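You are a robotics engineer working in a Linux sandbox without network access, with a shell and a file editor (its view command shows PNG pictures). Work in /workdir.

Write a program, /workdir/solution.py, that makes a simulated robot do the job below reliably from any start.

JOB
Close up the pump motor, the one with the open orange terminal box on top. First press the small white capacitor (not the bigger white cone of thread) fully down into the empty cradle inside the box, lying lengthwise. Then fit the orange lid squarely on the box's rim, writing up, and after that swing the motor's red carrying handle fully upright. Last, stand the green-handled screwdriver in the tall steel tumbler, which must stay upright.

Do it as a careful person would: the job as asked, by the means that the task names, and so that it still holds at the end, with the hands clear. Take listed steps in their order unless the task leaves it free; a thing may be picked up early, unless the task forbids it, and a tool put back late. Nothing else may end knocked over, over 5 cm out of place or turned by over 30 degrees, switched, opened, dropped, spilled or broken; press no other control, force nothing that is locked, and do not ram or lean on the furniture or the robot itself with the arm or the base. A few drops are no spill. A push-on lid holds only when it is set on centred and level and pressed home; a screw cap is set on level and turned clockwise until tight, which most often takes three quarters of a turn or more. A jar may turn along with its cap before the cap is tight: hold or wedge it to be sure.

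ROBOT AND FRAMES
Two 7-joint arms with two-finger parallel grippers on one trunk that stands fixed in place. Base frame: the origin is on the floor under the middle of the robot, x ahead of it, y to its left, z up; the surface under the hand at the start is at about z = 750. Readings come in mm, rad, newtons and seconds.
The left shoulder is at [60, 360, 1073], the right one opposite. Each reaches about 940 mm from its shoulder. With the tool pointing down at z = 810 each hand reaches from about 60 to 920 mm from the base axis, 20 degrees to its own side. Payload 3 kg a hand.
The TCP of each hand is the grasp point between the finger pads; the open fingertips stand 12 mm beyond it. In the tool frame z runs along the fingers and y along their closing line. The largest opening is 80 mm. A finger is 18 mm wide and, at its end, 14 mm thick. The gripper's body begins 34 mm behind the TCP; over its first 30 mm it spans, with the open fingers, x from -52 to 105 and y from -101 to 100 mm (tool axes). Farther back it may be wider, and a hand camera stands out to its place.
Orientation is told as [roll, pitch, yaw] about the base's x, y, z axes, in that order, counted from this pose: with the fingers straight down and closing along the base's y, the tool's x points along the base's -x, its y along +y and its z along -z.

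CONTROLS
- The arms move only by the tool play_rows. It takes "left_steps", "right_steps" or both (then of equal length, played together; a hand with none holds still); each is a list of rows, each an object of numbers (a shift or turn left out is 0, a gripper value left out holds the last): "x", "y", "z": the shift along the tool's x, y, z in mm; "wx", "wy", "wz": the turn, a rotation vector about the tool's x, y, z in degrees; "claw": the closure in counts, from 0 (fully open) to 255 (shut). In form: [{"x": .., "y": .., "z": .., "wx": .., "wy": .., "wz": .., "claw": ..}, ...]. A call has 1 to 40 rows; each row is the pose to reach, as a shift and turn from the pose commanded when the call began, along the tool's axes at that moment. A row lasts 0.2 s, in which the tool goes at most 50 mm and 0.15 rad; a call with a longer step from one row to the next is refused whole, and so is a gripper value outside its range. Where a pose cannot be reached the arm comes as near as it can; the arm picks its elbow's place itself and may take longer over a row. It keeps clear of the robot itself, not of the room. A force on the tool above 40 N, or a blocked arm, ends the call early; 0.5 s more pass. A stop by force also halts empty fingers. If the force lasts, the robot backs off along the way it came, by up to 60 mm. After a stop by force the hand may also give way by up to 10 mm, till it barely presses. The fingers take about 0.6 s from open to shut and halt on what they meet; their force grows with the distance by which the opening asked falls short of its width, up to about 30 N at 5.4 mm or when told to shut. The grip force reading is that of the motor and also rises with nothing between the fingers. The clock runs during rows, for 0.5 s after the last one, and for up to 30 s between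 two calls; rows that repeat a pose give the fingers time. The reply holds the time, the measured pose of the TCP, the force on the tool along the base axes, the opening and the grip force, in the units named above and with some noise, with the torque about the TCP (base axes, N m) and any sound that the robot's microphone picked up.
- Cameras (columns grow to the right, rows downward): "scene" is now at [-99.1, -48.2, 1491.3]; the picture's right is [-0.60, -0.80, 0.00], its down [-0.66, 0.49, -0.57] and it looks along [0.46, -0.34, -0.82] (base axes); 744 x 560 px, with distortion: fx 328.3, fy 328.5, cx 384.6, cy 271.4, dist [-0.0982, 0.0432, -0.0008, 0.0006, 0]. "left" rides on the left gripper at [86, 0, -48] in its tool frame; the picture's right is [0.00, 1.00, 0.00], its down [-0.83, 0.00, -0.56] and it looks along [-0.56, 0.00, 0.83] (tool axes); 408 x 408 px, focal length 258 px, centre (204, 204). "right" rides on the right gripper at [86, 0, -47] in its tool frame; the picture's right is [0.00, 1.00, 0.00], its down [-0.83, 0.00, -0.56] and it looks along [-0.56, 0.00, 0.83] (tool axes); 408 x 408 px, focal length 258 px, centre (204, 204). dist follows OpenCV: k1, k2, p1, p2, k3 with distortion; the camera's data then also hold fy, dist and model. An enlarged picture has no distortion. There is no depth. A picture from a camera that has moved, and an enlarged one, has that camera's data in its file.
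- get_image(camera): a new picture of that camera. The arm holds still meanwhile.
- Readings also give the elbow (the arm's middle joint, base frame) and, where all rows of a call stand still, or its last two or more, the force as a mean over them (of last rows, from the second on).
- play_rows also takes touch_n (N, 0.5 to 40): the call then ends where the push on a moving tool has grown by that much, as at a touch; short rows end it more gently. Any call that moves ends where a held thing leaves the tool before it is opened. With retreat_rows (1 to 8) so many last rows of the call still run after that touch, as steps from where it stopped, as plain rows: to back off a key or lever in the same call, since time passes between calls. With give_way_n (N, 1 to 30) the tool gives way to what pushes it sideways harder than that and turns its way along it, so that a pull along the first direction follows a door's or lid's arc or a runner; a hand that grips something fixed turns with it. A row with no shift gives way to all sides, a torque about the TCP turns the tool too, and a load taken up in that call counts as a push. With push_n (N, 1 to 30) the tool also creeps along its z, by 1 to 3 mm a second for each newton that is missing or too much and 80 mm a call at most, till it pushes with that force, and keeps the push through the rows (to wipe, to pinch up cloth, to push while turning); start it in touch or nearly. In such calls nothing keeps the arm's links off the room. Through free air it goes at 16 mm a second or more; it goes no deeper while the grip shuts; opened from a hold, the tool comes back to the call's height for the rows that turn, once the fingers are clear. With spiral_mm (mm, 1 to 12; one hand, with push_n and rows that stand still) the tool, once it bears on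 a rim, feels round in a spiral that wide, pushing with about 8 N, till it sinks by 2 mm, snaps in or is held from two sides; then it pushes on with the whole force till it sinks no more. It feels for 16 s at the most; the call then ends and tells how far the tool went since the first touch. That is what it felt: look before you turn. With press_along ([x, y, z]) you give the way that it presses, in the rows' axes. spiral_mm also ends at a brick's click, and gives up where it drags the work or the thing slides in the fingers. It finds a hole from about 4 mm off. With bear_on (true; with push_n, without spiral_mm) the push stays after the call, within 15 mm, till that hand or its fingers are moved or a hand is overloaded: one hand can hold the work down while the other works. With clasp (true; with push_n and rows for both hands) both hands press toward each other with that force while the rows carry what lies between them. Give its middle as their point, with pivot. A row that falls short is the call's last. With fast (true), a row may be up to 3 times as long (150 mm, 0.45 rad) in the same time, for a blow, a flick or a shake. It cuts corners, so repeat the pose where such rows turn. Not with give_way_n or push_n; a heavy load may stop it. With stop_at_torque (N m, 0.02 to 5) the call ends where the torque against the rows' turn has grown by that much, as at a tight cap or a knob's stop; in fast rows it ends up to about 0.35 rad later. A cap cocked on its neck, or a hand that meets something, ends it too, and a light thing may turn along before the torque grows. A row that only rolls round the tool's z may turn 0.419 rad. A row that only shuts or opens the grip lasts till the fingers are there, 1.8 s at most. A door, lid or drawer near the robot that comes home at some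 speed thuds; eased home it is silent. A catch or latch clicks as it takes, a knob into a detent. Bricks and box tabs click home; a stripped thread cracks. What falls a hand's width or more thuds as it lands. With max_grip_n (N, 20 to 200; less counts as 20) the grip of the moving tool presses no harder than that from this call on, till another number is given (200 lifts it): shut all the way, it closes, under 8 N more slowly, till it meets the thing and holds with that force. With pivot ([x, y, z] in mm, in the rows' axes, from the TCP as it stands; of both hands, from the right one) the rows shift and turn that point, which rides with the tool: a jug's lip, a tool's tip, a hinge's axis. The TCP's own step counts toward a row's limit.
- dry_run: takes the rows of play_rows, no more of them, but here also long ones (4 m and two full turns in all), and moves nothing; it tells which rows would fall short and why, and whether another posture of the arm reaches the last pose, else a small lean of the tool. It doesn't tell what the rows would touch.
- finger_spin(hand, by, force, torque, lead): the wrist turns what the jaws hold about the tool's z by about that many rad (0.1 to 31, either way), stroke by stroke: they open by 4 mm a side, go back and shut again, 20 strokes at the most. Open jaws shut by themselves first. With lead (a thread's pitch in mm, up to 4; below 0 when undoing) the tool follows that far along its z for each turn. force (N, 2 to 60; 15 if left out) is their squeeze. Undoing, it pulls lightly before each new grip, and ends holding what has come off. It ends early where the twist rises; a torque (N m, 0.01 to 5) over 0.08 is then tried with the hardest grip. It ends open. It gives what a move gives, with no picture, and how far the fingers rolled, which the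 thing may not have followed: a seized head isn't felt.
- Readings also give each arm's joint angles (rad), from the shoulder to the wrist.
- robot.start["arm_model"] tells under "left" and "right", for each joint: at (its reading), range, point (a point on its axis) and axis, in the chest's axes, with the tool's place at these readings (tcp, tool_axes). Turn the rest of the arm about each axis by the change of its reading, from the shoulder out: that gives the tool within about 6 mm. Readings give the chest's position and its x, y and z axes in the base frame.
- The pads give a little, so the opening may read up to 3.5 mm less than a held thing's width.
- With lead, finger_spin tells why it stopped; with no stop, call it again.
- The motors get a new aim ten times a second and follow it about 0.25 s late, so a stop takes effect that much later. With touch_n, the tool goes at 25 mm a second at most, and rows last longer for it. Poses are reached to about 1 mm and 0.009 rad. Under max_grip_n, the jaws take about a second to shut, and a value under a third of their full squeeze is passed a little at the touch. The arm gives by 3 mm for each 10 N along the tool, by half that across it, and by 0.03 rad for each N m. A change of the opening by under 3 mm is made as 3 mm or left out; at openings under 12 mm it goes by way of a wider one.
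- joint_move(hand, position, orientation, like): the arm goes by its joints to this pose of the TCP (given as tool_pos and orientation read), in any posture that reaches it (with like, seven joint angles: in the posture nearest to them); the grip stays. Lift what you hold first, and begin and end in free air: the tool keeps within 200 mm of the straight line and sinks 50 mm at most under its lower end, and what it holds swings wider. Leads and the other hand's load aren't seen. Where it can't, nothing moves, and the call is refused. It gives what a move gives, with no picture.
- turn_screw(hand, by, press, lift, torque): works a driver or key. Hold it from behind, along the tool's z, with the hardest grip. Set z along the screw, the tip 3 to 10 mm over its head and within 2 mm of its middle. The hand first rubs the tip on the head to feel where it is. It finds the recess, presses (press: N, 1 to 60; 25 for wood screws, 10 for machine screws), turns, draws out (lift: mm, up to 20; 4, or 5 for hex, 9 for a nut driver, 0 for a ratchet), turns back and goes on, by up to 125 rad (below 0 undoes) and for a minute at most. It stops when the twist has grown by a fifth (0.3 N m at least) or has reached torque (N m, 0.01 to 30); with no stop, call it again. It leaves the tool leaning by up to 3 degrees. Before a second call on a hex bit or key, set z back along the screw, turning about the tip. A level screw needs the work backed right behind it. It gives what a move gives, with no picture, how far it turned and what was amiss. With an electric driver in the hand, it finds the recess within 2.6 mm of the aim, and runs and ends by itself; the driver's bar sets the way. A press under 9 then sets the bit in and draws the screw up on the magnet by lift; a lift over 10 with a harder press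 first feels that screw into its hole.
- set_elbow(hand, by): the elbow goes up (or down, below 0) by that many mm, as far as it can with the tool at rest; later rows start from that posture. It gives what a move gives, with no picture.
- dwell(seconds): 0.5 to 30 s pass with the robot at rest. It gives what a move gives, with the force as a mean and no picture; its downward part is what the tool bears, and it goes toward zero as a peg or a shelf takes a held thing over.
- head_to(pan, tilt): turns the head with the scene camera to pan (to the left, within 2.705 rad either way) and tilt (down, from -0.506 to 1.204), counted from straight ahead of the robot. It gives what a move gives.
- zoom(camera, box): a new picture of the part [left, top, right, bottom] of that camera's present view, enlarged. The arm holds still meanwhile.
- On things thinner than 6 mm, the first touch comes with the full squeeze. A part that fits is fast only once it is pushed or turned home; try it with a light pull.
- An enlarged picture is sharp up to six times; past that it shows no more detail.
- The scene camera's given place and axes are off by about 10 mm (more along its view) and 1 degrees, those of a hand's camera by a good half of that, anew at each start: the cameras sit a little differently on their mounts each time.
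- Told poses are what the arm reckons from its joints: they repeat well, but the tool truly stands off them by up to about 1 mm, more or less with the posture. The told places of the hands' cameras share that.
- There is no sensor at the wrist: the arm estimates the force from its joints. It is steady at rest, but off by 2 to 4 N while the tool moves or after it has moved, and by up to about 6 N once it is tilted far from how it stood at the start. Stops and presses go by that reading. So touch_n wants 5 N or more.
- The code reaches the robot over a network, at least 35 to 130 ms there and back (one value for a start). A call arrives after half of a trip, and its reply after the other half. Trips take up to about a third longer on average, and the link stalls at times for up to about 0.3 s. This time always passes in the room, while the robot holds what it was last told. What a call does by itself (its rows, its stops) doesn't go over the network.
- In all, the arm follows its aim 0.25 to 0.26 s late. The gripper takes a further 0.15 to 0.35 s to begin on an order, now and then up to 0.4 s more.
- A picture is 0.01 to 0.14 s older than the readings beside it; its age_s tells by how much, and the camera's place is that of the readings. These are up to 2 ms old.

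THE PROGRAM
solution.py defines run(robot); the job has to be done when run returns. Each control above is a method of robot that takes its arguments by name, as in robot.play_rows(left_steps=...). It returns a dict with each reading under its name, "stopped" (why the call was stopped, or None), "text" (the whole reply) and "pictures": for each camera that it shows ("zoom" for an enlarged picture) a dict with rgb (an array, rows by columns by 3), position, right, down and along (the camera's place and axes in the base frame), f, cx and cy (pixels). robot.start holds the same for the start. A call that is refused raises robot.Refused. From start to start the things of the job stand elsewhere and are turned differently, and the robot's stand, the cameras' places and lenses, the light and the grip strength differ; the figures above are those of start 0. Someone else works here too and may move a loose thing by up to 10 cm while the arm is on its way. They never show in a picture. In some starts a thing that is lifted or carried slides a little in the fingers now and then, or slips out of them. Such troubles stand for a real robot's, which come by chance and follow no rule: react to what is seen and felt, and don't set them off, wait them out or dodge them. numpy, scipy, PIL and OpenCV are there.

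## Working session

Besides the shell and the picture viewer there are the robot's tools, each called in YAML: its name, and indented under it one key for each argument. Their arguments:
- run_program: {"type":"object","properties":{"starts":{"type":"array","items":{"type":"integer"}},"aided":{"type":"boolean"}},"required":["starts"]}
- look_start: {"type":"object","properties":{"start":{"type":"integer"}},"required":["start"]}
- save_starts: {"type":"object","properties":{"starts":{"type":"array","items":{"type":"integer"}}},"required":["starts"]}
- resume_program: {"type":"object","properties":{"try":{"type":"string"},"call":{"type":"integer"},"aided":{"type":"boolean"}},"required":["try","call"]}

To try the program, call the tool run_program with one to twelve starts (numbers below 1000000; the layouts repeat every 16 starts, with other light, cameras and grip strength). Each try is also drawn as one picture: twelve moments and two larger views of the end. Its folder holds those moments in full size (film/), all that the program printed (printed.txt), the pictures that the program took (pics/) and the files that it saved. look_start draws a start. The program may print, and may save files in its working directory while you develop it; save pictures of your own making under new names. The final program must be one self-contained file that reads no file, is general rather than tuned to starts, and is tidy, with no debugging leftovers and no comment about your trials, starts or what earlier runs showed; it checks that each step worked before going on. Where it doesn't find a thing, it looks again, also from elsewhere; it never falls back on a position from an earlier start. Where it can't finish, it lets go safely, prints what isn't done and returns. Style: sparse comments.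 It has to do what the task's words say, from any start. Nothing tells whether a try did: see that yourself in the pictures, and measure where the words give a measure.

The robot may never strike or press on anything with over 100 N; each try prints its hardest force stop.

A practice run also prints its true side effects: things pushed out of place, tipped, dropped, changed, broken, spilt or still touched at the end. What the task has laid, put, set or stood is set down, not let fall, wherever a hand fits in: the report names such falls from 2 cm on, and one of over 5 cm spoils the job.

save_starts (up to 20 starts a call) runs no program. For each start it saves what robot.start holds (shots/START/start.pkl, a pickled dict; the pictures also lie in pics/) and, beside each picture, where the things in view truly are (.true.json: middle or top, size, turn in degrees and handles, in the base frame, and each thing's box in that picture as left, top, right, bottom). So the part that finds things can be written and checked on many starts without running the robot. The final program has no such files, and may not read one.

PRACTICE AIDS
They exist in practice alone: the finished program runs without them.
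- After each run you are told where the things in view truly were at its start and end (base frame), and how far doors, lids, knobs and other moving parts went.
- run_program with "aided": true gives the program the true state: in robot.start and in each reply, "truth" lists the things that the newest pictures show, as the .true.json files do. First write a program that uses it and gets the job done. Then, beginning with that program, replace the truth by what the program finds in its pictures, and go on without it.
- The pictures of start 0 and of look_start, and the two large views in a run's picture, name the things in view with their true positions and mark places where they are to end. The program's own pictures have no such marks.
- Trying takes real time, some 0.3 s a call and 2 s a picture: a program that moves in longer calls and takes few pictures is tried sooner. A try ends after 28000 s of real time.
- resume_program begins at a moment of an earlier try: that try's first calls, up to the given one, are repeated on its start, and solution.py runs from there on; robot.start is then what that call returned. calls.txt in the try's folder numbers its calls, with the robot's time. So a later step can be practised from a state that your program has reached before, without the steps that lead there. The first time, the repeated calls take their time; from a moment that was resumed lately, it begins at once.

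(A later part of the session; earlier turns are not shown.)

```bash
cd /workdir; cat src/p6*.py src/p7*.py
```

```text
# ---------------------------------------------------------------- choosing grips

def crowding(gap, wanted=14):
    return max(0.0, wanted - gap) ** 2 / 10


def choose(options, cloud, least=3):
    """The cheapest option whose poses are clear of the cloud and in reach.

    An option is a dict with arm, cost, width and legs (lists of poses that the hand passes on straight lines).
    """
    ranked = []
    for option in options:
        poses = [pose for leg in option['legs'] for pose in leg]
        if min(option['arm'].slack(*pose) for pose in poses) < 0:
            continue
        gap = 30
        _, first, *rest = option['legs'][0]
        for pose in [first] + densify(first, rest, 35, 0.2):
            gap = min(gap, clearance(*pose, option['width'], cloud))
            if gap < least:
                break
        else:
            ranked.append(dict(option, gap=gap, cost=option['cost'] + crowding(gap)))
    failures = collections.Counter()
    for option in sorted(ranked, key=lambda o: o['cost']):
        arm = option['arm']
        stance = arm.side, b''.join(leg[-1][1].round(3).tobytes() for leg in option['legs'])
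        if failures[stance] < 2 and failures.total() < 300:
            plan = arm.plan(option['legs'], option.get('carried'))
            if plan is not None and all(links_clear(*arm.chain.links(q), cloud) for q in plan[1]):
                return option
            failures[stance] += 1
    return None


def links_clear(balls, radii, cloud):
    gaps = [np.linalg.norm(cloud - ball, axis=1).min() for ball in balls] - radii
    return (balls[:, 2] - radii).min() > TABLE + 60 and gaps.min() > 8


def capacitor_grips(arms, motor, centre, yaw):
    """By its two ends, so that the terminals come to face the contacts."""
    for arm, side, pitch in itertools.product(arms, (90, -90), (0, 12, 25, -12)):
        lean = pitch if abs(pitch) < 20 else 0
        R, placed = tool(yaw + side, pitch), tool(motor.yaw + side, lean)
        p, over = centre + 5 * UP, motor.at(0, -14, 0)
        yield dict(arm=arm, cost=abs(pitch) / 3 + norm(p - arm.shoulder) / 200, width=80, side=side, pitch=lean,
                   legs=[[(p + 75 * UP, R), (p, R)], [(over + 60 * UP, placed), (over, placed)]])


def lid_grips(arms, motor, centre, yaw):
    """By the raised tab at one end, with the lid pointing away from the camera."""
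    for arm, end, way, pitch in itertools.product(arms, (0, 180), (0, 180), (0, 10, -10)):
        R, placed = tool(yaw + end, pitch), tool(motor.yaw + way, pitch)
        p = centre + 20.5 * UP - (48 + abs(pitch) / 8) * heading(yaw + end)
        over = motor.at(0, 0, 19) - 48 * heading(motor.yaw + way)
        yield dict(arm=arm, cost=abs(pitch) + norm(p - arm.shoulder) / 200 + way / 900, width=68, yaw=yaw + end,
                   legs=[[(p + 70 * UP, R), (p, R)], [(over + 60 * UP, placed), (over, placed)]])


def lid_twists(arms, motor, centre, yaw, cloud):
    """Two fingertips on its top turn the lid till the hand has room at one of its ends."""
    away = unit(unit((centre - motor.centre) * [1, 1, 0]) + 0.4 * EX)
    for angle, slide in itertools.product((25, -25, 40, -40, 55, -55, 70, -70), (0, 12, 24)):
        moved = centre + slide * away
        room = max(clearance(*o['legs'][0][1], 68, cloud) for o in lid_grips(arms[:1], motor, moved, yaw + angle)
                   if o['cost'] < 9)
        sweep = min(np.linalg.norm((cloud - moved)[cloud[:, 2] < TABLE + 45, :2], axis=1), default=99) - 62
        if room < 8:
            continue
        for arm, start in itertools.product(arms, range(0, 360, 15)):
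            p, q = centre + (LID_TOP + 12) * UP + 8 * away, moved + (LID_TOP + 12) * UP + 8 * away
            leg = [(p + 50 * UP, tool(start)), (p, tool(start)), (q, tool(start + angle * 0.2)),
                   (q, tool(start + angle * 1.1))]
            cost = abs(angle) / 20 + slide / 8 + crowding(room, 22) + crowding(sweep, 6) + norm(p - arm.shoulder) / 200
            yield dict(arm=arm, cost=cost, width=36, legs=[leg])


def handle_pose(motor, angle, grip):
    """The tool on the handle's bar; it turns less than the handle, which rolls between the pads."""
    tilt = grip['tilt'] - (HANDLE_FOLDED - angle) * grip['follow']
    R = motor.axes @ turn(EX, -tilt) @ tool(grip['side'], grip['pitch'])
    return motor.bar(angle, grip['u']) - 3 * R[:, 2], R


def handle_grips(arms, motor):
    for arm, side, pitch, tilt, u in itertools.product(arms, (0, 180), (0, 15, 30, 45, 55, -15, -30),
                                                       (48, 52, 58, 66), (26, 31, -28)):
        grip = dict(side=side, pitch=pitch, tilt=tilt, u=u, follow=0.6)
        swing = [handle_pose(motor, angle, grip) for angle in np.linspace(motor.handle, 0, 6)]
        p, R = swing[0]
        yield dict(grip, arm=arm, cost=abs(pitch) / 12 + abs(tilt - 52) / 10 + (u < 0) * 5 + crowding(arm.slack(p, R), 15),
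                   width=18, legs=[[(p - 55 * R[:, 2], R)] + swing])


def tumbler_cloud(centre):
    return drum_cloud(TUMBLER_RADIUS, 0, TUMBLER_HEIGHT)[:, ::-1] + [centre[0], centre[1], TABLE]


def standing_poses(arm, tip, along, tumbler):
    """Ways to stand the driver, held with its tip and axis given in the tool frame, leaning on the tumbler's wall."""
    across = unit(np.cross(EY, along))
    own = np.c_[along, across, np.cross(along, across)]
    facing_wrist = unit(UP - along * along[2])
    for azimuth, (lean, toward) in itertools.product(range(0, 360, 20), ((14, 0), (14, 60), (14, -60), (0, 0))):
        level = heading(azimuth) * math.copysign(1, facing_wrist @ across)
        upright = np.c_[-UP, level, np.cross(-UP, level)] @ own.T
        R = turn(heading(azimuth + toward + 90), lean) @ upright
        foot = np.array([tumbler[0], tumbler[1], TABLE + TUMBLER_FLOOR]) - heading(azimuth + toward) * lean * 0.8
        entry = np.array([tumbler[0], tumbler[1], TABLE + TUMBLER_HEIGHT])
        leg = [(entry + 35 * UP - upright @ tip, upright), (entry - 45 * UP - upright @ tip, upright),
               (foot + 8 * UP - R @ tip, R), (foot - R @ tip, R)]
        cost = abs(wrap(azimuth - bearing(tumbler - arm.shoulder))) / 40 + abs(toward) / 60 + (lean == 0) * 4
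        yield dict(arm=arm, cost=cost, width=45, legs=[leg])


def driver_grips(arms, centre, yaw):
    """Across the handle near its butt; the shaft is drawn out backward before it is lifted."""
    along = heading(yaw)
    tip = centre + DRIVER_TIP * along
    stances = [(0, -10), (0, 0), (0, -18), (180, 20), (180, 30)]
    for arm, (flip, pitch), roll, back, draw in itertools.product(arms, stances, (0, 4, 8, 12), (14, 6), (65, 30)):
        inward = heading(bearing(arm.shoulder - centre))
        outward = -math.copysign(1, inward @ heading(yaw + flip + 90))
        R = tool(yaw + flip, pitch, roll * outward)
        p = centre - back * along
        p[2] = TABLE + 1 + fingertip_depth(R, 34)
        p = p + R[:, 1] * [1, 1, 0] * ((centre - p) @ R[:, 1])
        tipped = turn(heading(yaw + 90), 8)
        lifted = tip + 2 * UP + tipped @ (p - tip)
        drawn = lifted - draw * along + inward * draw / 4
        leg = [(p + 70 * UP, R), (p, R), (lifted, tipped @ R), (drawn, tipped @ R),
               (drawn + 110 * UP + 20 * inward - 15 * along, tipped @ R)]
        cost = roll ** 2 / 25 + abs(pitch + 10) / 12 + (14 - back) / 4 + (65 - draw) / 4
        yield dict(arm=arm, cost=cost + crowding(arm.slack(p, R), 8), width=34, legs=[leg])


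def driver_rakes(arms, centre, yaw):
    """The outer finger pulls the handle nearer: from behind it or, at full stretch, pressed on its top."""
    along = heading(yaw)
    depths = ((5, 3, 0), (11, 2, 1), (17, 0, 5), (21, None, 9))
    for arm, way, pitch, roll in itertools.product(arms, range(0, 180, 10), range(-25, 26, 5), range(-21, 22, 3)):
        R = tool(way, pitch, roll)
        out = heading(yaw + 90) * math.copysign(1, heading(yaw + 90) @ (centre - arm.shoulder))
        if abs(R[:, 1] @ out) < 0.6 or R[:, 2] @ out < 0 or arm.slack(centre + 25 * UP - 45 * out, R) < 0:
            continue
        outward = R[:, 1] * np.sign(R[:, 1] @ out)
        for width, (height, margin, penalty) in itertools.product((80, 60, 40), depths):
            finger = lattice([-9, 0, 9], [-7, 0, 7], np.linspace(-12, 12, 9)) @ R.T + (width / 2 + 7) * outward
            corner = finger[np.argmin(finger[:, 2] + 1e-3 * np.abs(finger @ along))]
            lift = height - DRIVER_AXIS - corner[2]
            if lift + DRIVER_AXIS - fingertip_depth(R, width) < 2:
                continue
            beside = finger[finger[:, 2] + lift < GRIP_RADIUS]
            behind = np.sqrt(np.maximum(GRIP_RADIUS ** 2 - (beside[:, 2] + lift) ** 2, 0)) - beside @ out
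            across = -1 - corner @ out if margin is None else behind.max() + margin
            for back in (18, 6, -6):
                p = centre + lift * UP + across * out - (back + corner @ along) * along
                if not 2 < arm.slack(p, R) < 45:
                    continue
                cost = penalty + (abs(pitch) + abs(roll) + abs(back)) / 12 + 8 * (1 - outward @ out)
                for flip in (0, 180):
                    Q = R @ turn(UP, flip)
                    yield dict(arm=arm, cost=cost + crowding(arm.slack(p, R), 8), width=width, on_top=margin is None,
                               pull=(width - 26) / 2 * outward - 32 * out, legs=[[(p + 50 * UP - 8 * out, Q), (p, Q)]])


# ---------------------------------------------------------------- looking

def view_pose(target, distance, yaw, slant=0, aside=15):
    """The camera looks at the target from above, over the tops of the fingers."""
    R = tool(yaw, CAMERA_TILT - aside - slant)
    toward = UP * math.cos(math.radians(slant)) - heading(yaw) * math.sin(math.radians(slant))
    return target + distance * toward - R @ CAMERA_AT, R


def zoom_box(pixels, size):
    low, high = pixels.min(0), pixels.max(0)
    span = size * min(1, max(((high - low) / size).max(), 1 / 6))
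    corner = np.clip((low + high - span) / 2, 0, size - span)
    return [int(v) for v in np.r_[corner, corner + span]]


Kind = collections.namedtuple('Kind', 'name spots see least extent')


CAPACITOR = Kind('capacitor', capacitor_spots, see_capacitor, 0.3, (-38, 44, 24, 44))
LID = Kind('lid', lid_spots, see_lid, 0.12, (-66, 66, 54, 42))
DRIVER = Kind('screwdriver', driver_spots, see_driver, 0.1, (-44, 62, 22, 34))
TUMBLER = Kind('tumbler', tumbler_spots, see_tumbler, 0.3, (-50, 50, 50, 140))
BOX = Kind('terminal box', box_spots, None, 0.12, None)


def clutter_round(pictures, kind, thing, motor):
    cloud = clutter_cloud(pictures, thing.centre)
    q, (back, front, side, top) = (cloud - thing.centre) @ turn(UP, thing.yaw), kind.extent
    own = (q[:, 0] > back) & (q[:, 0] < front) & (np.abs(q[:, 1]) < side) & (cloud[:, 2] < TABLE + top)
    return cloud[~own & ~motor.covers(cloud)]


class Station:
    """The robot at the bench: one arm works while the other stays parked."""

    def __init__(self, robot):
        self.robot, self.state = robot, dict(robot.start)
        self.arms = [Arm(robot, side, self.state) for side in ('left', 'right')]
        self.active, self.motor, self.scene = None, None, None

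    def use(self, arm):
        for other in self.arms:
            if other is not arm:
                other.park()
        self.active = arm
        return arm

    def snap(self, arm, target=None, radius=None):
        p, R = arm.pose
        if target is None:
            return Picture(self.robot.get_image(camera=arm.side)['pictures'][arm.side], R, arm.mount)
        q = (target - p) @ R - CAMERA_AT
        data = self.robot.start['pictures'][arm.side]
        scale, size = data['f'] / (q @ CAMERA_ALONG), np.array(np.shape(data['rgb'])[1::-1])
        middle = size / 2 + scale * np.array([q[1], q @ np.cross(CAMERA_ALONG, EY)])
        box = zoom_box(middle + np.array([[-1], [1]]) * radius * scale, size)
        return Picture(self.robot.zoom(camera=arm.side, box=box)['pictures']['zoom'], R, arm.mount)

    def go_over(self, target, distance, arm=None, yaw=None, slant=0, sidestep=0):
        """Bring a hand camera over the target, with room for a step to each side."""
        arms = [arm] if arm else sorted(self.arms, key=lambda a: norm(a.shoulder - target) - 120 * (a is self.active) - 999 * bool(a.load))
        for extra, arm in itertools.product((0, 15, 30), arms):
            first = swing_twist(arm.aim[1])[1] if yaw is None else yaw
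            for change in sorted(range(-160, 181, 20), key=abs):
                p, R = view_pose(target, distance, first + change, slant + extra)
                p[2] = max(p[2], CRUISE - 15 + max(0, -(arm.carried @ R[2]).min()))
                if arm.slack(p, R) > 10 and arm.plan([[(p, R)] + [(q, R) for q in self.sidesteps(arm, p, sidestep)]]):
                    self.use(arm).travel(p, R)
                    return arm
        raise Failed('no camera can be brought there')

    @staticmethod
    def sidesteps(arm, p, length):
        return [p + length * heading(bearing(arm.shoulder - p) + side) for side in (45, -45)]

    def scene_views(self):
        self.use(None)
        if self.scene is None:
            self.state.update(self.robot.head_to(pan=0.0, tilt=0.8))
            self.scene = Picture(self.robot.get_image(camera='scene')['pictures']['scene'])
        for y in (0, -440, 440):
            pixels = self.scene.project(lattice([300, 1020], [y - 300, y + 300], [TABLE, TABLE + 120]))
            box = zoom_box(pixels, np.array(self.scene.rgb.shape[1::-1]))
            yield Picture(self.robot.zoom(camera='scene', box=box)['pictures']['zoom']), np.array([650, y, TABLE]), 370

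    def hand_views(self):
        for x, y in ((480, -420), (780, -380), (780, -40), (480, 0), (480, 400), (780, 340)):
            centre = np.array([x, y, TABLE])
            yield self.snap(self.go_over(centre, 480), centre, 270), centre, 240

    def guesses(self, kind, hint):
        """Places worth a close look: the hint, then what the scene camera shows, then what a sweep shows."""
        if hint is not None:
            yield hint
        for views in (self.scene_views, self.hand_views):
            spots = [spot for view in views() for spot in kind.spots(*view) if spot[0] > kind.least]
            tried = []
            for _, thing in sorted(spots, key=lambda spot: -spot[0]):
                near = min(norm((thing.centre - arm.shoulder)[:2]) for arm in self.arms) < 980
                if near and len(tried) < 5 and all(norm(thing.centre - other) > 70 for other in tried):
                    tried.append(thing.centre)
                    yield thing.centre

    def find(self, kind, hint=None):
        """Where the thing is, and a cloud of all else round it."""
        for guess in self.guesses(kind, hint):
            for _ in range(3):
                arm = self.go_over(guess * [1, 1, 0] + TABLE * UP, 370, sidestep=45)
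                thing = kind.see(self.snap(arm, guess, 150), guess, 140)
                if thing is None or norm((thing.centre - guess)[:2]) < 45:
                    break
                guess = thing.centre
            if thing is None:
                continue
            pictures = [self.snap(arm)]
            for p in self.sidesteps(arm, arm.aim[0], 45):
                arm.move(p)
                pictures.append(self.snap(arm))
            if kind is TUMBLER and not all(see_tumbler(picture, thing.centre, 43) for picture in pictures):
                continue
            return thing, clutter_round(pictures, kind, thing, self.motor)
        raise Failed(f'the {kind.name} is not to be seen')

    def survey(self):
        """Find the box, and measure the hand cameras' mounts against it."""
        for guess in self.guesses(BOX, None):
            pattern = see_box(self.snap(self.go_over(guess, 300), guess, 130), guess, 125)
            if pattern:
                break
        else:
            raise Failed('the terminal box is not to be seen')
        middle, yaw, _ = pattern
        views = []
        for arm in sorted(self.arms, key=lambda a: a is not self.active):
            views += itertools.islice(self.box_views(arm, middle, yaw), 3)
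        mounts, middle, yaw, misses = calibrate(views, middle, yaw)
        if misses.max() > 8:
            mounts, middle, yaw, _ = calibrate([v for v, miss in zip(views, misses) if miss < misses.max()], middle, yaw)
        for arm, mount in zip(self.arms, mounts):
            arm.mount = mount
        self.motor = Motor(middle, yaw)

    def box_views(self, arm, middle, yaw):
        way = -np.sign(arm.shoulder[1])
        stations = ((0, 200, 28), (85, 280, 25), (170, 200, 0), (120, 240, 12), (40, 320, 0), (0, 260, 10))
        for change, distance, slant in stations:
            self.go_over(middle, distance, arm, bearing(middle - arm.shoulder) + way * change, slant)
            picture = self.snap(arm, middle, 95)
            pattern = hole_pattern(picture, middle, 85, 0.1)
            if pattern:
                yield self.arms.index(arm), picture, facing(pattern, yaw)[2]

    def sight_holes(self, arm, z):
        """Middle and heading of the four holes, of the box or of the lid on it, or None."""
        motor = self.motor
        for change, distance, slant in ((0, 200, 0), (30, 260, 15), (-30, 330, 0)):
            self.go_over(motor.centre, distance, arm, swing_twist(arm.aim[1])[1] + change, slant)
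            picture = self.snap(arm, motor.centre, distance * 0.5)
            pattern = hole_pattern(picture, [*motor.centre[:2], z], distance * 0.45, 0.04)
            if pattern:
                return Thing(*facing(pattern, motor.yaw)[:2])
        return None

    def sight_box(self, arm):
        box = self.sight_holes(arm, self.motor.centre[2])
        if box is None:
            raise Failed('the terminal box is not to be seen')
        self.motor.place(*box)
```

```bash
cd /workdir; cat src/p8*.py
```

```text
# ---------------------------------------------------------------- the job

CRADLE_V, CAPACITOR_SEATED = -14.3, -16.0


class Job(Station):
    def __init__(self, robot):
        super().__init__(robot)
        self.last_seen, self.taken_at = {}, None

    def locate(self, kind):
        thing, clutter = self.find(kind, self.last_seen.get(kind))
        self.last_seen[kind] = thing.centre
        return thing, np.vstack([clutter, self.motor.cloud()])

    def approach(self, option):
        arm = self.use(option['arm'])
        arm.travel(*option['legs'][0][0], width=option['width'])
        return arm

    def recheck(self, kind, thing, seen):
        """The small correction from a last look before the hand goes down."""
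        if seen is None or norm(seen.centre - thing.centre) > 6 or abs(wrap(seen.yaw - thing.yaw, 180)) > 5:
            raise Failed(f'the {kind.name} is no longer where it was')
        return seen.centre - thing.centre

    def descend(self, arm, p, R=None, short=1.5):
        if arm.feel(p, R, step=5) and norm(arm.pose[0] - p) > short:
            raise Failed('something is in the way of the hand')

    def grip(self, arm, low, high, carried=None):
        arm.set_width(0)
        if not low < arm.opening < high:
            raise Failed(f'the grip closed to {arm.opening:.0f} mm')
        arm.load = arm.opening
        if carried is not None:
            arm.carried, self.taken_at = carried, arm.aim

    def touch(self, arm, p):
        """Set the fingertips lightly on a top that they should meet with the TCP at p; gives how much higher it is."""
        arm.move(p + 24 * UP, step=15)
        if not arm.feel(p - 5 * UP):
            raise Failed('the fingers met nothing')
        self.press(arm, 8, 3)
        return arm.pose[0][2] - p[2]

    def press(self, arm, force, rows=7):
        arm.play([arm.aim] * rows, push_n=force)

    def in_hand(self, arm, paint, body, origin, axes):
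        """Origin and axes, in the tool frame, of a held thing that may have slid and turned between the pads."""
        picture, (p, R) = self.snap(arm), arm.pose

        def held(x):
            return turn(EY, x[2]) @ origin + [x[0], 0, x[1]], turn(EY, x[2]) @ axes

        def place(x):
            return p + R @ held(x)[0], R @ held(x)[1]

        x, share = fit_outline(picture, paint(picture.rgb), body, place, np.zeros(3), (10, 6, 3.5, 2), (0.1, 3, 0.1, 1))
        print(f'in hand {x.round(1)} share {share:.2f}')
        return held(x if share > 0.3 else np.zeros(3))

    def drag(self, arm, by, degrees=0.0, force=8):
        p, R = arm.aim
        arm.play([(p, R), (p + by, turn(UP, degrees) @ R)], step=2, angle=0.05, push_n=force)

    def attempt(self, step, tries):
        for _ in range(tries):
            try:
                step()
                return True
            except (Failed, self.robot.Refused) as trouble:
                print(f'{step.__name__}: {trouble}')
            try:
                self.withdraw()
            except (Failed, self.robot.Refused) as trouble:
                print(f'withdrawing: {trouble}')
        return False

    def withdraw(self):
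        """Put back what the hand holds, let go and get clear."""
        arm = self.active
        if arm is None:
            return
        if arm.load and self.taken_at:
            p, R = self.taken_at
            try:
                arm.travel(p + 110 * UP + 20 * heading(bearing(arm.shoulder - p)), R)
                arm.feel(p + 50 * UP, touch=10, step=5) or arm.feel(p - 2 * UP, touch=10, step=5)
            except Dropped:
                pass
        if arm.opening < 74:
            arm.set_width(arm.opening + (10 if arm.opening < 60 else 5))
        self.taken_at = None
        p, R = arm.aim
        if p[2] < CRUISE - 20:
            arm.feel(p - 45 * R[:, 2], touch=15, step=5)

    # ------------------------------------------------------------ capacitor

    def fit_capacitor(self):
        arm = self.active
        capacitor = self.capacitor_in_box(arm) if CAPACITOR in self.last_seen else None
        if capacitor is None:
            arm, side, pitch = self.take_capacitor()
            self.lay_capacitor(arm, side, pitch)
        self.seat_capacitor(arm)

    def capacitor_in_box(self, arm):
        centre = self.motor.at(0, CRADLE_V, CAPACITOR_SEATED)
        arm = self.go_over(centre, 215, arm)
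        return see_capacitor(self.snap(arm, centre, 80), centre, 45, centre[2])

    def take_capacitor(self):
        thing, cloud = self.locate(CAPACITOR)
        middle = thing.centre + CAPACITOR_BLADES / 2 * heading(thing.yaw)
        option = choose(capacitor_grips(self.arms, self.motor, middle, thing.yaw), cloud)
        if option is None:
            raise Failed('no room to grip the capacitor')
        arm = self.approach(option)
        seen = see_capacitor(self.snap(arm), thing.centre, 40)
        p, R = option['legs'][0][1]
        p = p + self.recheck(CAPACITOR, thing, seen)
        arm.move(p + 35 * UP)
        self.descend(arm, p)
        self.grip(arm, 56, 68, lattice([-16, 16], [0], [21]))
        arm.shift(40 * UP, step=8)
        return arm, option['side'], option['pitch']

    def lay_capacitor(self, arm, side, pitch):
        motor = self.motor
        arm.travel(motor.at(0, 0, CRUISE - RIM + 40), tool(motor.yaw + side, pitch))
        self.sight_box(arm)
        R, p = tool(motor.yaw + side, pitch), motor.at(-0.5, CRADLE_V, 0.5)
        arm.travel(p + 40 * UP, R)
        body = R.T @ (-5 * UP - CAPACITOR_BLADES / 2 * motor.u)
        slid = R @ (self.in_hand(arm, paleness, CAPACITOR_BODY, body, R.T @ motor.axes)[0] - body)
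        p = p - np.clip(slid @ motor.v, -8, 2.5) * motor.v
        arm.move(p + 22 * UP)
        self.descend(arm, p, short=3)
        arm.set_width(arm.opening + 4)
        self.taken_at = None
        arm.feel(p + 30 * UP, touch=12, step=5)

    def seat_capacitor(self, arm):
        motor = self.motor
        cradle, pressed = motor.at(0, CRADLE_V, CAPACITOR_SEATED), False
        for _ in range(5):
            thing = self.capacitor_in_box(arm)
            if thing is None:
                raise Failed('the capacitor is not in the box')
            u, v, _ = (thing.centre - cradle) @ motor.axes
            askew = wrap(thing.yaw - motor.yaw, 180)
            print(f'capacitor u {u:.1f} v {v:.1f} askew {askew:.1f}')
            if pressed and abs(v) < 3 and abs(askew) < 6:
                return
            top = thing.centre + (CAPACITOR_RADIUS + 12) * UP
            self.level_hand(arm, top, [motor.yaw + 90, motor.yaw - 90], 0)
            if self.touch(arm, top) > 1.8 or abs(v) > 3 or abs(askew) > 6:
                # Blades that lie on the contacts come free when it is eased away from them.
                self.drag(arm, -max(u + 5, 2) * motor.u - v * motor.v, -askew)
            self.press(arm, 28)
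            print(f'height {arm.pose[0][2] - top[2]:.1f}')
            pressed = arm.pose[0][2] - top[2] < 1.8
            arm.shift(45 * UP, step=15)
        raise Failed('the capacitor is not down in its cradle')

    def level_hand(self, arm, p, yaws, width):
        """Bring the hand over p with its fingers straight down."""
        here = swing_twist(arm.aim[1])[1]
        for yaw in sorted(yaws, key=lambda yaw: abs(wrap(yaw - here))):
            if arm.plan([[(p + 50 * UP, tool(yaw)), (p, tool(yaw))]]):
                arm.travel(p + 50 * UP, tool(yaw), width=width)
                return
        raise Failed('out of reach')

    # ------------------------------------------------------------ lid

    def fit_lid(self):
        arm = self.active
        if not self.motor.lid_on:
            arm, option = self.take_lid()
            self.lay_lid(arm, option['legs'][1][1][1])
        self.seat_lid(arm)

    def lid_again(self, arm, thing):
        picture = self.snap(arm)
        seen, share = fit_lying(picture, redness(picture.rgb), LID_BODY, thing)
        return self.recheck(LID, thing, seen if share > 0.35 else None)

    def take_lid(self):
        for _ in range(4):
            thing, cloud = self.locate(LID)
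            option = choose(lid_grips(self.arms, self.motor, *thing), cloud, 8)
            if option:
                break
            self.twist_lid(thing, cloud)
        else:
            raise Failed('no room to grip the lid')
        arm = self.approach(option)
        p, R = option['legs'][0][1]
        p, outward = p + self.lid_again(arm, thing), -3 * heading(option['yaw'])
        arm.move(p + outward + 30 * UP)
        self.descend(arm, p + outward)
        arm.move(p, step=3)
        self.grip(arm, 50, 59, lattice([-104, 8], [-43, 43], [21]))
        self.snap(arm)
        arm.shift(40 * UP, step=5)
        return arm, option

    def twist_lid(self, thing, cloud):
        option = choose(lid_twists(self.arms, self.motor, *thing, cloud), cloud)
        if option is None:
            raise Failed('no room to grip the lid')
        arm = self.approach(option)
        _, (p, R), *rest = option['legs'][0]
        self.lid_again(arm, thing)
        arm.move(p + 15 * UP)
        if not arm.feel(p - 4 * UP) or arm.pose[0][2] > p[2] + 5:
            raise Failed('the fingers missed the lid')
        sink = (arm.aim[0][2] - p[2]) * UP
        arm.play([arm.aim] * 2 + [(q + sink, Q) for q, Q in rest], step=3, angle=0.07, push_n=10)
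        arm.shift(40 * UP, step=15)

    def lay_lid(self, arm, R):
        motor = self.motor
        arm.travel(motor.at(0, 0, CRUISE - RIM + 40), R)
        self.sight_box(arm)
        R = turn(UP, wrap(motor.yaw - swing_twist(R)[1], 180)) @ R
        p = motor.at(0, 0, 20.5 - LID_LIP) - 51 * heading(swing_twist(R)[1])
        arm.travel(p + 30 * UP, R)
        self.snap(arm)
        if arm.feel(p - 1.5 * UP, touch=5) and arm.pose[0][2] > p[2] + 16:
            raise Failed('something is in the way of the lid')
        arm.set_width(66)
        motor.lid_on, self.taken_at = True, None
        arm.move(arm.aim[0] + 40 * UP - 4 * heading(swing_twist(R)[1]), step=10)

    def seat_lid(self, arm):
        motor = self.motor
        foot, pressed = motor.at(0, 0, -LID_LIP), False
        for _ in range(5):
            lid = self.sight_holes(arm, foot[2] + LID_FLANGE)
            if lid is None:
                raise Failed('the lid is not to be seen on the box')
            off, askew = (lid.centre - foot) * [1, 1, 0], wrap(lid.yaw - motor.yaw, 180)
            print(f'lid off {(off @ motor.axes).round(1)} askew {askew:.1f}')
            if pressed and np.abs(off @ motor.axes).max() < 2.2 and abs(askew) < 2:
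                return
            top = foot + off + (LID_TOP + 12) * UP
            self.level_hand(arm, top, motor.yaw + np.array([90, -90, 0, 180]), 40)
            before = self.touch(arm, top)
            # Rubbed to and fro, it drops in; if its lip has not caught, it stays off centre.
            p, R = arm.aim
            rubs = [(0, 0, 0), (3.5, 0, 2), (-3.5, 0, -2), (0, 0, 0), (0, 3.5, 0), (0, -3.5, 0), (0, 0, 0), (5, 0, 0)]
            arm.play([(p - off + u * motor.u + v * motor.v, turn(UP, twist - askew) @ R) for u, v, twist in rubs],
                     step=2, angle=0.03, push_n=8)
            pressed = arm.pose[0][2] - top[2] < 1.5
            print(f'lid height {before:.1f} {arm.pose[0][2] - top[2]:.1f}')
            if pressed:
                arm.shift(2 * UP)
                self.press(arm, 22)
            arm.shift(40 * UP, step=15)
        raise Failed('the lid does not sit squarely')

    # ------------------------------------------------------------ handle

    def sight_handle(self):
        motor = self.motor
        for distance, slant in ((270, 12), (300, 30)):
            along_bar = motor.yaw + (0 if abs(wrap(swing_twist(self.active.aim[1])[1] - motor.yaw)) < 90 else 180)
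            arm = self.go_over(motor.at(0, 20), distance, self.active, along_bar, slant)
            angle = handle_angle(self.snap(arm, motor.at(0, 25), 120), motor)
            print('handle angle', angle)
            if angle is not None:
                motor.handle = min(max(angle, 0), HANDLE_FOLDED) if angle < HANDLE_FOLDED - 11 else HANDLE_FOLDED
                return
        raise Failed('the handle is not to be seen')

    def raise_handle(self):
        for _ in range(3):
            self.sight_handle()
            if self.motor.handle < 3.5:
                return
            self.swing_handle()
        raise Failed('the handle does not stay upright')

    def swing_handle(self):
        motor = self.motor
        option = choose(handle_grips(self.arms, motor), motor.cloud(False), 6)
        if option is None:
            raise Failed('no room to grip the handle')
        arm = self.approach(dict(option, width=27))
        p, R = handle_pose(motor, motor.handle, option)
        arm.move(p - 22 * R[:, 2])
        self.descend(arm, p, short=4)
        self.grip(arm, 9, 24)
        if not arm.play([handle_pose(motor, a, option) for a in np.arange(motor.handle, 7, -4)], step=6, touch_n=18):
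            arm.play([handle_pose(motor, a, option) for a in np.arange(min(motor.handle, 7), -4, -1)], touch_n=9)
        arm.set_width(30)
        motor.handle = 0
        arm.shift(-50 * arm.aim[1][:, 2], step=12)

    # ------------------------------------------------------------ screwdriver

    def driver_grip(self, motor):
        """A grip on the screwdriver with the motor in that state; where there is none, rake it nearer first."""
        for _ in range(5):
            thing, cloud = self.locate(DRIVER)
            option = choose(driver_grips(self.arms, *thing), np.vstack([cloud, motor.cloud()]))
            if option:
                return thing, option
            self.rake_driver(thing, cloud)
        raise Failed('no room to grip the screwdriver')

    def rake_driver(self, thing, cloud):
        option = choose(driver_rakes(self.arms, *thing), cloud, 0)
        if option is None:
            raise Failed('the screwdriver is out of reach')
        arm = self.approach(option)
        p, R = option['legs'][0][1]
        p = p + self.recheck(DRIVER, thing, see_driver(self.snap(arm), thing.centre, 50))
        arm.move(p + 18 * UP)
        arm.feel(p - 4 * option['on_top'] * UP)
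        print('rake', p, arm.pose[0], option['on_top'])
        if option['on_top']:
            self.press(arm, 6, 3)
        p = arm.aim[0]
        for part in np.arange(1, 7) / 6:
            arm.move(p + part * option['pull'], step=3, width=option['width'] + part * (26 - option['width']))
        arm.set_width(32)
        arm.shift(30 * UP, step=5)

    def ready_driver(self):
        """The closed motor would be in the way of a long reach, so that is done first."""
        closed = Motor(self.motor.centre, self.motor.yaw)
        closed.lid_on, closed.handle = True, 0
        self.driver_grip(closed)

    def stand_driver(self):
        if self.driver_stands():
            return
        self.lower_driver(*self.take_driver())
        if not self.driver_stands():
            raise Failed('the screwdriver is not standing in the tumbler')

    def driver_stands(self):
        if TUMBLER not in self.last_seen:
            return False
        centre = self.last_seen[TUMBLER]
        pictures = [self.snap(self.go_over(centre, 280, self.active, slant=slant), centre, 130) for slant in (0, 22)]
        tumbler = see_tumbler(pictures[0], centre, 120, 0.65)
        return tumbler is not None and stands_in(pictures, tumbler)

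    def take_driver(self):
        thing, option = self.driver_grip(self.motor)
        arm = self.approach(option)
        shift = self.recheck(DRIVER, thing, see_driver(self.snap(arm), thing.centre, 50))
        _, (p, R), *away = option['legs'][0]
        arm.move(p + shift + 30 * UP)
        self.descend(arm, p + shift, short=3)
        origin, axes = R.T @ (thing.centre + shift - arm.aim[0]) * [1, 0, 1], R.T @ turn(UP, thing.yaw)
        self.grip(arm, 16, 27, np.array([origin + DRIVER_TIP * axes[:, 0]]))
        if arm.play([(q + shift, Q) for q, Q in away], step=5, touch_n=12):
            raise Failed('the screwdriver is caught')
        self.taken_at = p + shift + away[1][0] - away[0][0], R
        return arm, origin, axes

    def lower_driver(self, arm, origin, axes):
        tumbler, cloud = self.locate(TUMBLER)
        cloud = np.vstack([cloud, tumbler_cloud(tumbler.centre)])
        for _ in range(4):
            tip = origin + DRIVER_TIP * axes[:, 0]
            stand = choose(standing_poses(arm, tip, axes[:, 0], tumbler.centre), cloud)
            if stand is None:
                raise Failed('no room at the tumbler')
            over, entered, leaning, (floor, R) = stand['legs'][0]
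            self.use(arm).travel(*over)
            origin, axes = self.in_hand(arm, greenness, DRIVER_BODY, origin, axes)
            arm.carried = np.array([origin + DRIVER_TIP * axes[:, 0]])
            if norm(arm.carried[0] - tip) < 12:
                break
        else:
            raise Failed('the screwdriver keeps sliding in the fingers')
        touched = arm.play([entered, leaning, (floor - 12 * UP, R)], step=5, touch_n=6)
        print('stand', touched, arm.pose[0] - floor)
        if not touched or norm(arm.pose[0] - floor) > 16:
            arm.play([entered] * int(arm.aim[0][2] < entered[0][2]) + [over], step=10)
            raise Failed("the tip did not meet the tumbler's floor")
        arm.set_width(45)
        self.taken_at = None
        arm.shift(-60 * arm.aim[1][:, 2], step=12)


def run(robot):
    job = Job(robot)
    steps = [('finding the motor', job.survey, 2), ('', job.ready_driver, 2), ('the capacitor', job.fit_capacitor, 6),
             ('the lid', job.fit_lid, 6), ('the handle', job.raise_handle, 4), ('the screwdriver', job.stand_driver, 6)]
    for n, (name, step, tries) in enumerate(steps):
        if not job.attempt(step, tries) and name:
            print('Not done:', ', '.join(name for name, _, _ in steps[n:] if name))
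            break
    job.attempt(lambda: job.use(None), 2)
```

```bash
cd /workdir; cat dev/lib.py dev/trace.py dev/hooks.py dev/ed.py dev/tr.sh dev/v.py; ls runs
```

```text
import sys,glob,os
for f in sorted(glob.glob('/workdir/src/p*.py')): exec(compile(open(f).read(),f,'exec'))
exec(open('/workdir/dev/hooks.py').read())
def ld(f,mount=None):
    d=pickle.load(open(f if f.endswith('.pkl') else f+'.pkl','rb')); p=Picture(d['data'],d['R'],mount); p.meta=d; return p
def show(ims,cols,name='/workdir/pics/v.png'):
    H=max(i.shape[0] for i in ims); W=max(i.shape[1] for i in ims)
    M=np.zeros((H*((len(ims)+cols-1)//cols),W*cols,3),np.uint8)
    for k,i in enumerate(ims):
        i=np.clip(i,0,255).astype(np.uint8)
        if i.ndim==2: i=np.dstack([i]*3)
        M[k//cols*H:k//cols*H+i.shape[0],k%cols*W:k%cols*W+i.shape[1]]=i
    cv2.imwrite(name,M[:,:,::-1])
np.set_printoptions(suppress=True,precision=2,linewidth=200)
def lp(f):
    d=pickle.load(open(f,'rb')); p=Picture(d['data'],d['R'],d['mount']); p.meta=d; return p
def pics(D,who=''): return [lp(f) for f in sorted(glob.glob(f'/workdir/runs/{D}/p[0-9]*{who}*.pkl'))]
def pic(D,n): return lp(glob.glob(f'/workdir/runs/{D}*/p{n:03d}_*.pkl')[0])
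def cloud_view(p,cloud,c,half=220):
    pl=Plan([c[0],c[1],TABLE],half,1.0); im=p.sample(pl.points).copy(); top={}
    for q in cloud[np.argsort(cloud[:,2])]:
        j,i=np.round(q[:2]-pl.centre[:2]).astype(int)+pl.count; h=min(1,(q[2]-TABLE)/150); cv2.circle(im,(int(j),int(i)),1,(255*h,255*(1-h),255*(1-h)*0.3+200*h*(q[2]>TABLE+120)),-1)
    return im[::-1]
def outline(p,pts,im=None,col=(0,255,0),s=1):
    im=cv2.resize(p.rgb,None,fx=s,fy=s) if im is None else im
    px=(p.project(pts)+0.5)*s-0.5; cv2.polylines(im,[np.round(cv2.convexHull(px.astype(np.float32))).astype(int)],True,col); return im
def true_axes(t): return turn(UP,t['yaw'])@turn(EY,t.get('tilt',0))
class Fake:
    def __init__(s,n): s.start=pickle.load(open(f'/workdir/shots/{n}/start.pkl','rb'))
def parked(n=0):
    r=Fake(n); st=dict(r.start); arms=[Arm(r,h,st) for h in('left','right')]
    for a in arms:
        pl=a.plan([[(np.array([330,640*np.sign(a.shoulder[1]),1137.]),tool(0))]]); st[a.side+'_joint angles']=pl[1][0]; a.aim=pl[0][-1]
    return arms
def refind(D,kind,k=0):
    """the k-th find of that kind in a run: thing, cloud, motor"""
    import re
    L=open(glob.glob(f'/workdir/runs/{D}*/trace.txt')[0]).read().split('\n'); idx=[i for i,l in enumerate(L) if l=='> find '+kind.name][k]
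    j=next(i for i in range(idx,len(L)) if L[i].startswith('< find')); n=int(next(L[i] for i in range(j,0,-1) if L[i][:1].isdigit() and ' [' in L[i] and ' F ' in L[i]).split()[0])
    v=[float(x) for x in re.findall(r'-?\d+\.\d+',L[j])]; thing=Thing(np.array(v[:3]),v[3]); ps=[pic(D,n+d) for d in(-3,-1,1)]; mo=Motor(*ps[0].meta['motor'])
    return thing,clutter_round(ps,kind,thing,mo),mo,ps
def why(options,cloud,least,top=8):
    out=[]; c=collections.Counter()
    for o in options:
        a=o['arm']; sl=min(a.slack(*p) for l in o['legs'] for p in l)
        if sl<0: c['slack']+=1; continue
        _,f,*rest=o['legs'][0]; g=min(clearance(*p,o['width'],cloud) for p in [f]+densify(f,rest,35,0.2)); out.append((o['cost']+crowding(g)+100*(g<least),g,sl,o))
    out.sort(key=lambda x:x[0]); print(dict(c),len(out),sum(x[1]>=least for x in out))
    for cst,g,sl,o in out[:top]:
        a=o['arm']; pl=a.plan(o['legs']); s='noIK'; p,R=o['legs'][0][1]
        if pl: b,rr=a.chain.links(pl[1][0]); s=(round((b[:,2]-rr).min()),min(round(np.linalg.norm(cloud-x,axis=1).min()-y) for x,y in zip(b,rr)))
        print(f'{a.side[0]} c{cst:.1f} gap{g:.0f} slack{sl:.0f} yaw{swing_twist(R)[1]:.0f}',R[:,2].round(2),p.round(),s,{k:v for k,v in o.items() if k in('side','pitch','tilt','u','on_top')})

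# ---- development tracing
_NAMES={'new capacitor':'cap','terminal box lid':'lid','green screwdriver':'sd','steel tumbler':'tum','terminal box rim':'box'}
_log=open('trace.txt','w'); _G={}; _n=[0]; _J=[None]
def L(*a):
    print(*a,file=_log); _log.flush()
def _f(v): return np.round(np.asarray(v,float),1).tolist()
class Proxy:
    def __init__(s,r): s._r=r; s.start=r.start; s.Refused=r.Refused; s.n=0
    def __getattr__(s,name):
        f=getattr(s._r,name)
        def g(**k):
            r=f(**k); s.n+=1; s.last=r; job=_J[0]; ch=[]
            for t in r.get('truth') or []:
                if t['name'] in('carrying handle','motor fan'): key,v=t['name'].split()[1],[t['now']]
                elif t['name'] in _NAMES: key,v=_NAMES[t['name']],list(t.get('centre') or t['top'])+[t.get('yaw',0),t.get('tilt',0)]
                else: continue
                if key in _G and np.abs(np.array(v)-_G[key]).max()>1.5:
                    a=job and job.active
                    if a and a.load and len(v)>1 and name=='play_rows':
                        p=np.array(r[a.side+'_tool_pos']); R=Rotation.from_euler('xyz',r[a.side+'_orientation']).as_matrix()@DOWN
                        ch.append(f'{key} {v} inhand {_f((np.array(v[:3])-p)@R)}')
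                    else: ch.append(f'{key} {v}')
                _G[key]=np.array(v,float)
            snd=[w for w in ('click','thud','crack','clatter','snap') if w in r.get('text','').lower()]
            if name=='play_rows':
                side='left' if 'left_steps' in k else 'right'
                L(s.n,'%.0fs'%r['time'],side[0],len(k[side+'_steps']),{a:b for a,b in k.items() if 'steps' not in a} or '',_f(r[side+'_tool_pos']),'F',_f(r[side+'_force']),'o',r[side+'_opening'],(r['stopped'] or '')[:60],*snd,*ch)
            elif ch or snd: L(s.n,name,*snd,*ch)
            return r
        return g
_P=Picture.__init__
def _pinit(self,data,tool_axes=None,mount=None):
    _P(self,data,tool_axes,mount); j=_J[0]; import sys as _s
    fr=_s._getframe(1); who=fr.f_code.co_name
    if who=='snap': who=fr.f_back.f_code.co_name
    nm=f'p{j.robot.n:03d}_{who}'; a=j.active; m=j.motor
    pickle.dump(dict(data=data,R=tool_axes,mount=mount,truth=j.robot.last.get('truth'),pose=a and a.pose[0],motor=m and (m.centre,m.yaw)),open(nm+'.pkl','wb'))
Picture.__init__=_pinit
def _wrap(cls,name,show=None):
    f=getattr(cls,name)
    def g(self,*a,**k):
        L('>',name,*[x.name for x in a if isinstance(x,Kind)]); t0=time.process_time(); r=f(self,*a,**k)
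        if show: L('<',name,show(self,r),'cpu %.1f'%(time.process_time()-t0))
        return r
    g.__name__=name; setattr(cls,name,g)
_wrap(Job,'find',lambda s,r:(_f(r[0].centre),round(float(r[0].yaw),1),len(r[1])))
_wrap(Job,'survey',lambda s,r:(_f(s.motor.centre),round(s.motor.yaw,1),[_f(a.mount) for a in s.arms]))
_wrap(Job,'sight_box',lambda s,r:(_f(s.motor.centre),round(s.motor.yaw,1)))
for _k in [k for k in dir(Job) if k.split('_')[0] in('take','lay','seat','twist','raise','rake','stand','withdraw','ready','swing','lower')]: _wrap(Job,_k)
_choose=choose
def choose(options,cloud,least=3):
    t0=time.process_time(); o=_choose(options,cloud,least)
    if o is None: L('choose None','cpu %.1f'%(time.process_time()-t0))
    else:
        p,R=o['legs'][0][1]; L('choose',o['arm'].side,'cost %.1f gap %.0f slack %.0f yaw %.0f'%(o['cost'],o['gap'],o['arm'].slack(p,R),swing_twist(R)[1]),np.round(R[:,2],2),_f(p),'cpu %.1f'%(time.process_time()-t0))
    return o
_I=Job.__init__
def _jinit(self,robot): _J[0]=self; _I(self,robot)
Job.__init__=_jinit
_run=run
_print=print
def print(*a,**k):
    _print(*a,**k)
    if 'file' not in k: L('#',*a)
def run(robot):
    p=Proxy(robot); _run(p); print('calls',p.n,'time %.0f'%p.last['time'])

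import pickle,time
def T(r,name):
    for t in r.get('truth') or []:
        if t['name']==name: return t
def br(t): return t and [t.get(k) for k in('centre','yaw','tilt','foot_top_z','now') if k in t]
def dump(name,data,R=None,truth=None,**kw):
    pickle.dump(dict(data=data,R=R,truth=truth,**kw),open(name+'.pkl','wb')); cv2.imwrite(name+'.png',np.asarray(data['rgb'])[:,:,::-1])
import glob
def rep(a,b,n=1):
    hits=[f for f in sorted(glob.glob('/workdir/src/p*.py')) if a in open(f).read()]
    assert len(hits)==1 and (n==0 or open(hits[0]).read().count(a)==n),(hits,a[:70])
    s=open(hits[0]).read(); open(hits[0],'w').write(s.replace(a,b))
def func(name,new):
    """replace a def (top level or method) by name"""
    import re
    hits=[]
    for f in sorted(glob.glob('/workdir/src/p*.py')):
        s=open(f).read()
        for m in re.finditer(r'^( *)def '+name+r'\(',s,re.M):
            if len(m.group(1))<=4: hits.append((f,s,m))
    assert len(hits)==1,(name,len(hits))
    f,s,m=hits[0]; ind=len(m.group(1)); lines=s[m.start():].split('\n'); k=1
    while k<len(lines) and (not lines[k].strip() or len(lines[k])-len(lines[k].lstrip())>ind): k+=1
    while not lines[k-1].strip(): k-=1
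    open(f,'w').write(s[:m.start()]+'\n'.join(([new.strip('\n')] if new else [])+lines[k+(0 if new else 1):]))
#!/bin/sh
# tr.sh run from to
awk -v a="$2" -v b="${3:-zzzz}" 'index($0,a){f=1} f&&index($0,b){exit} f' /workdir/runs/$1*/trace.txt | grep -v -E "^[0-9]+ [0-9]+s [lr] [0-9]+  .* o [0-9.]+ $" | sed -E 's/stopped in row ([0-9]+) \((left|right) hand\): (the force on the tool cha[a-z]* ?)?/STOP\1 /; s/\.0([],])/\1/g; s/, /,/g' | cut -c1-190
exec(open('/workdir/dev/lib.py').read())
ims=[]
for a in sys.argv[3:]:
    D,ns=a.split(':')
    for n in ns.split(','):
        p=pic(D,int(n)); s=int(sys.argv[2]); im=cv2.resize(p.rgb,(s,s*p.rgb.shape[0]//p.rgb.shape[1]),interpolation=cv2.INTER_AREA); cv2.putText(im,n,(3,14),0,0.5,(255,255,0)); ims.append(im)
show(ims,int(sys.argv[1]))
002_start0
003_start2
004_start0
005_start0
006_start10
007_start10
008_start10
009_start12
010_start12
011_start7
012_start10
012_start7
013_start1
013_start11
014_start0
015_start1
015_start11
015_start2
015_start8
```

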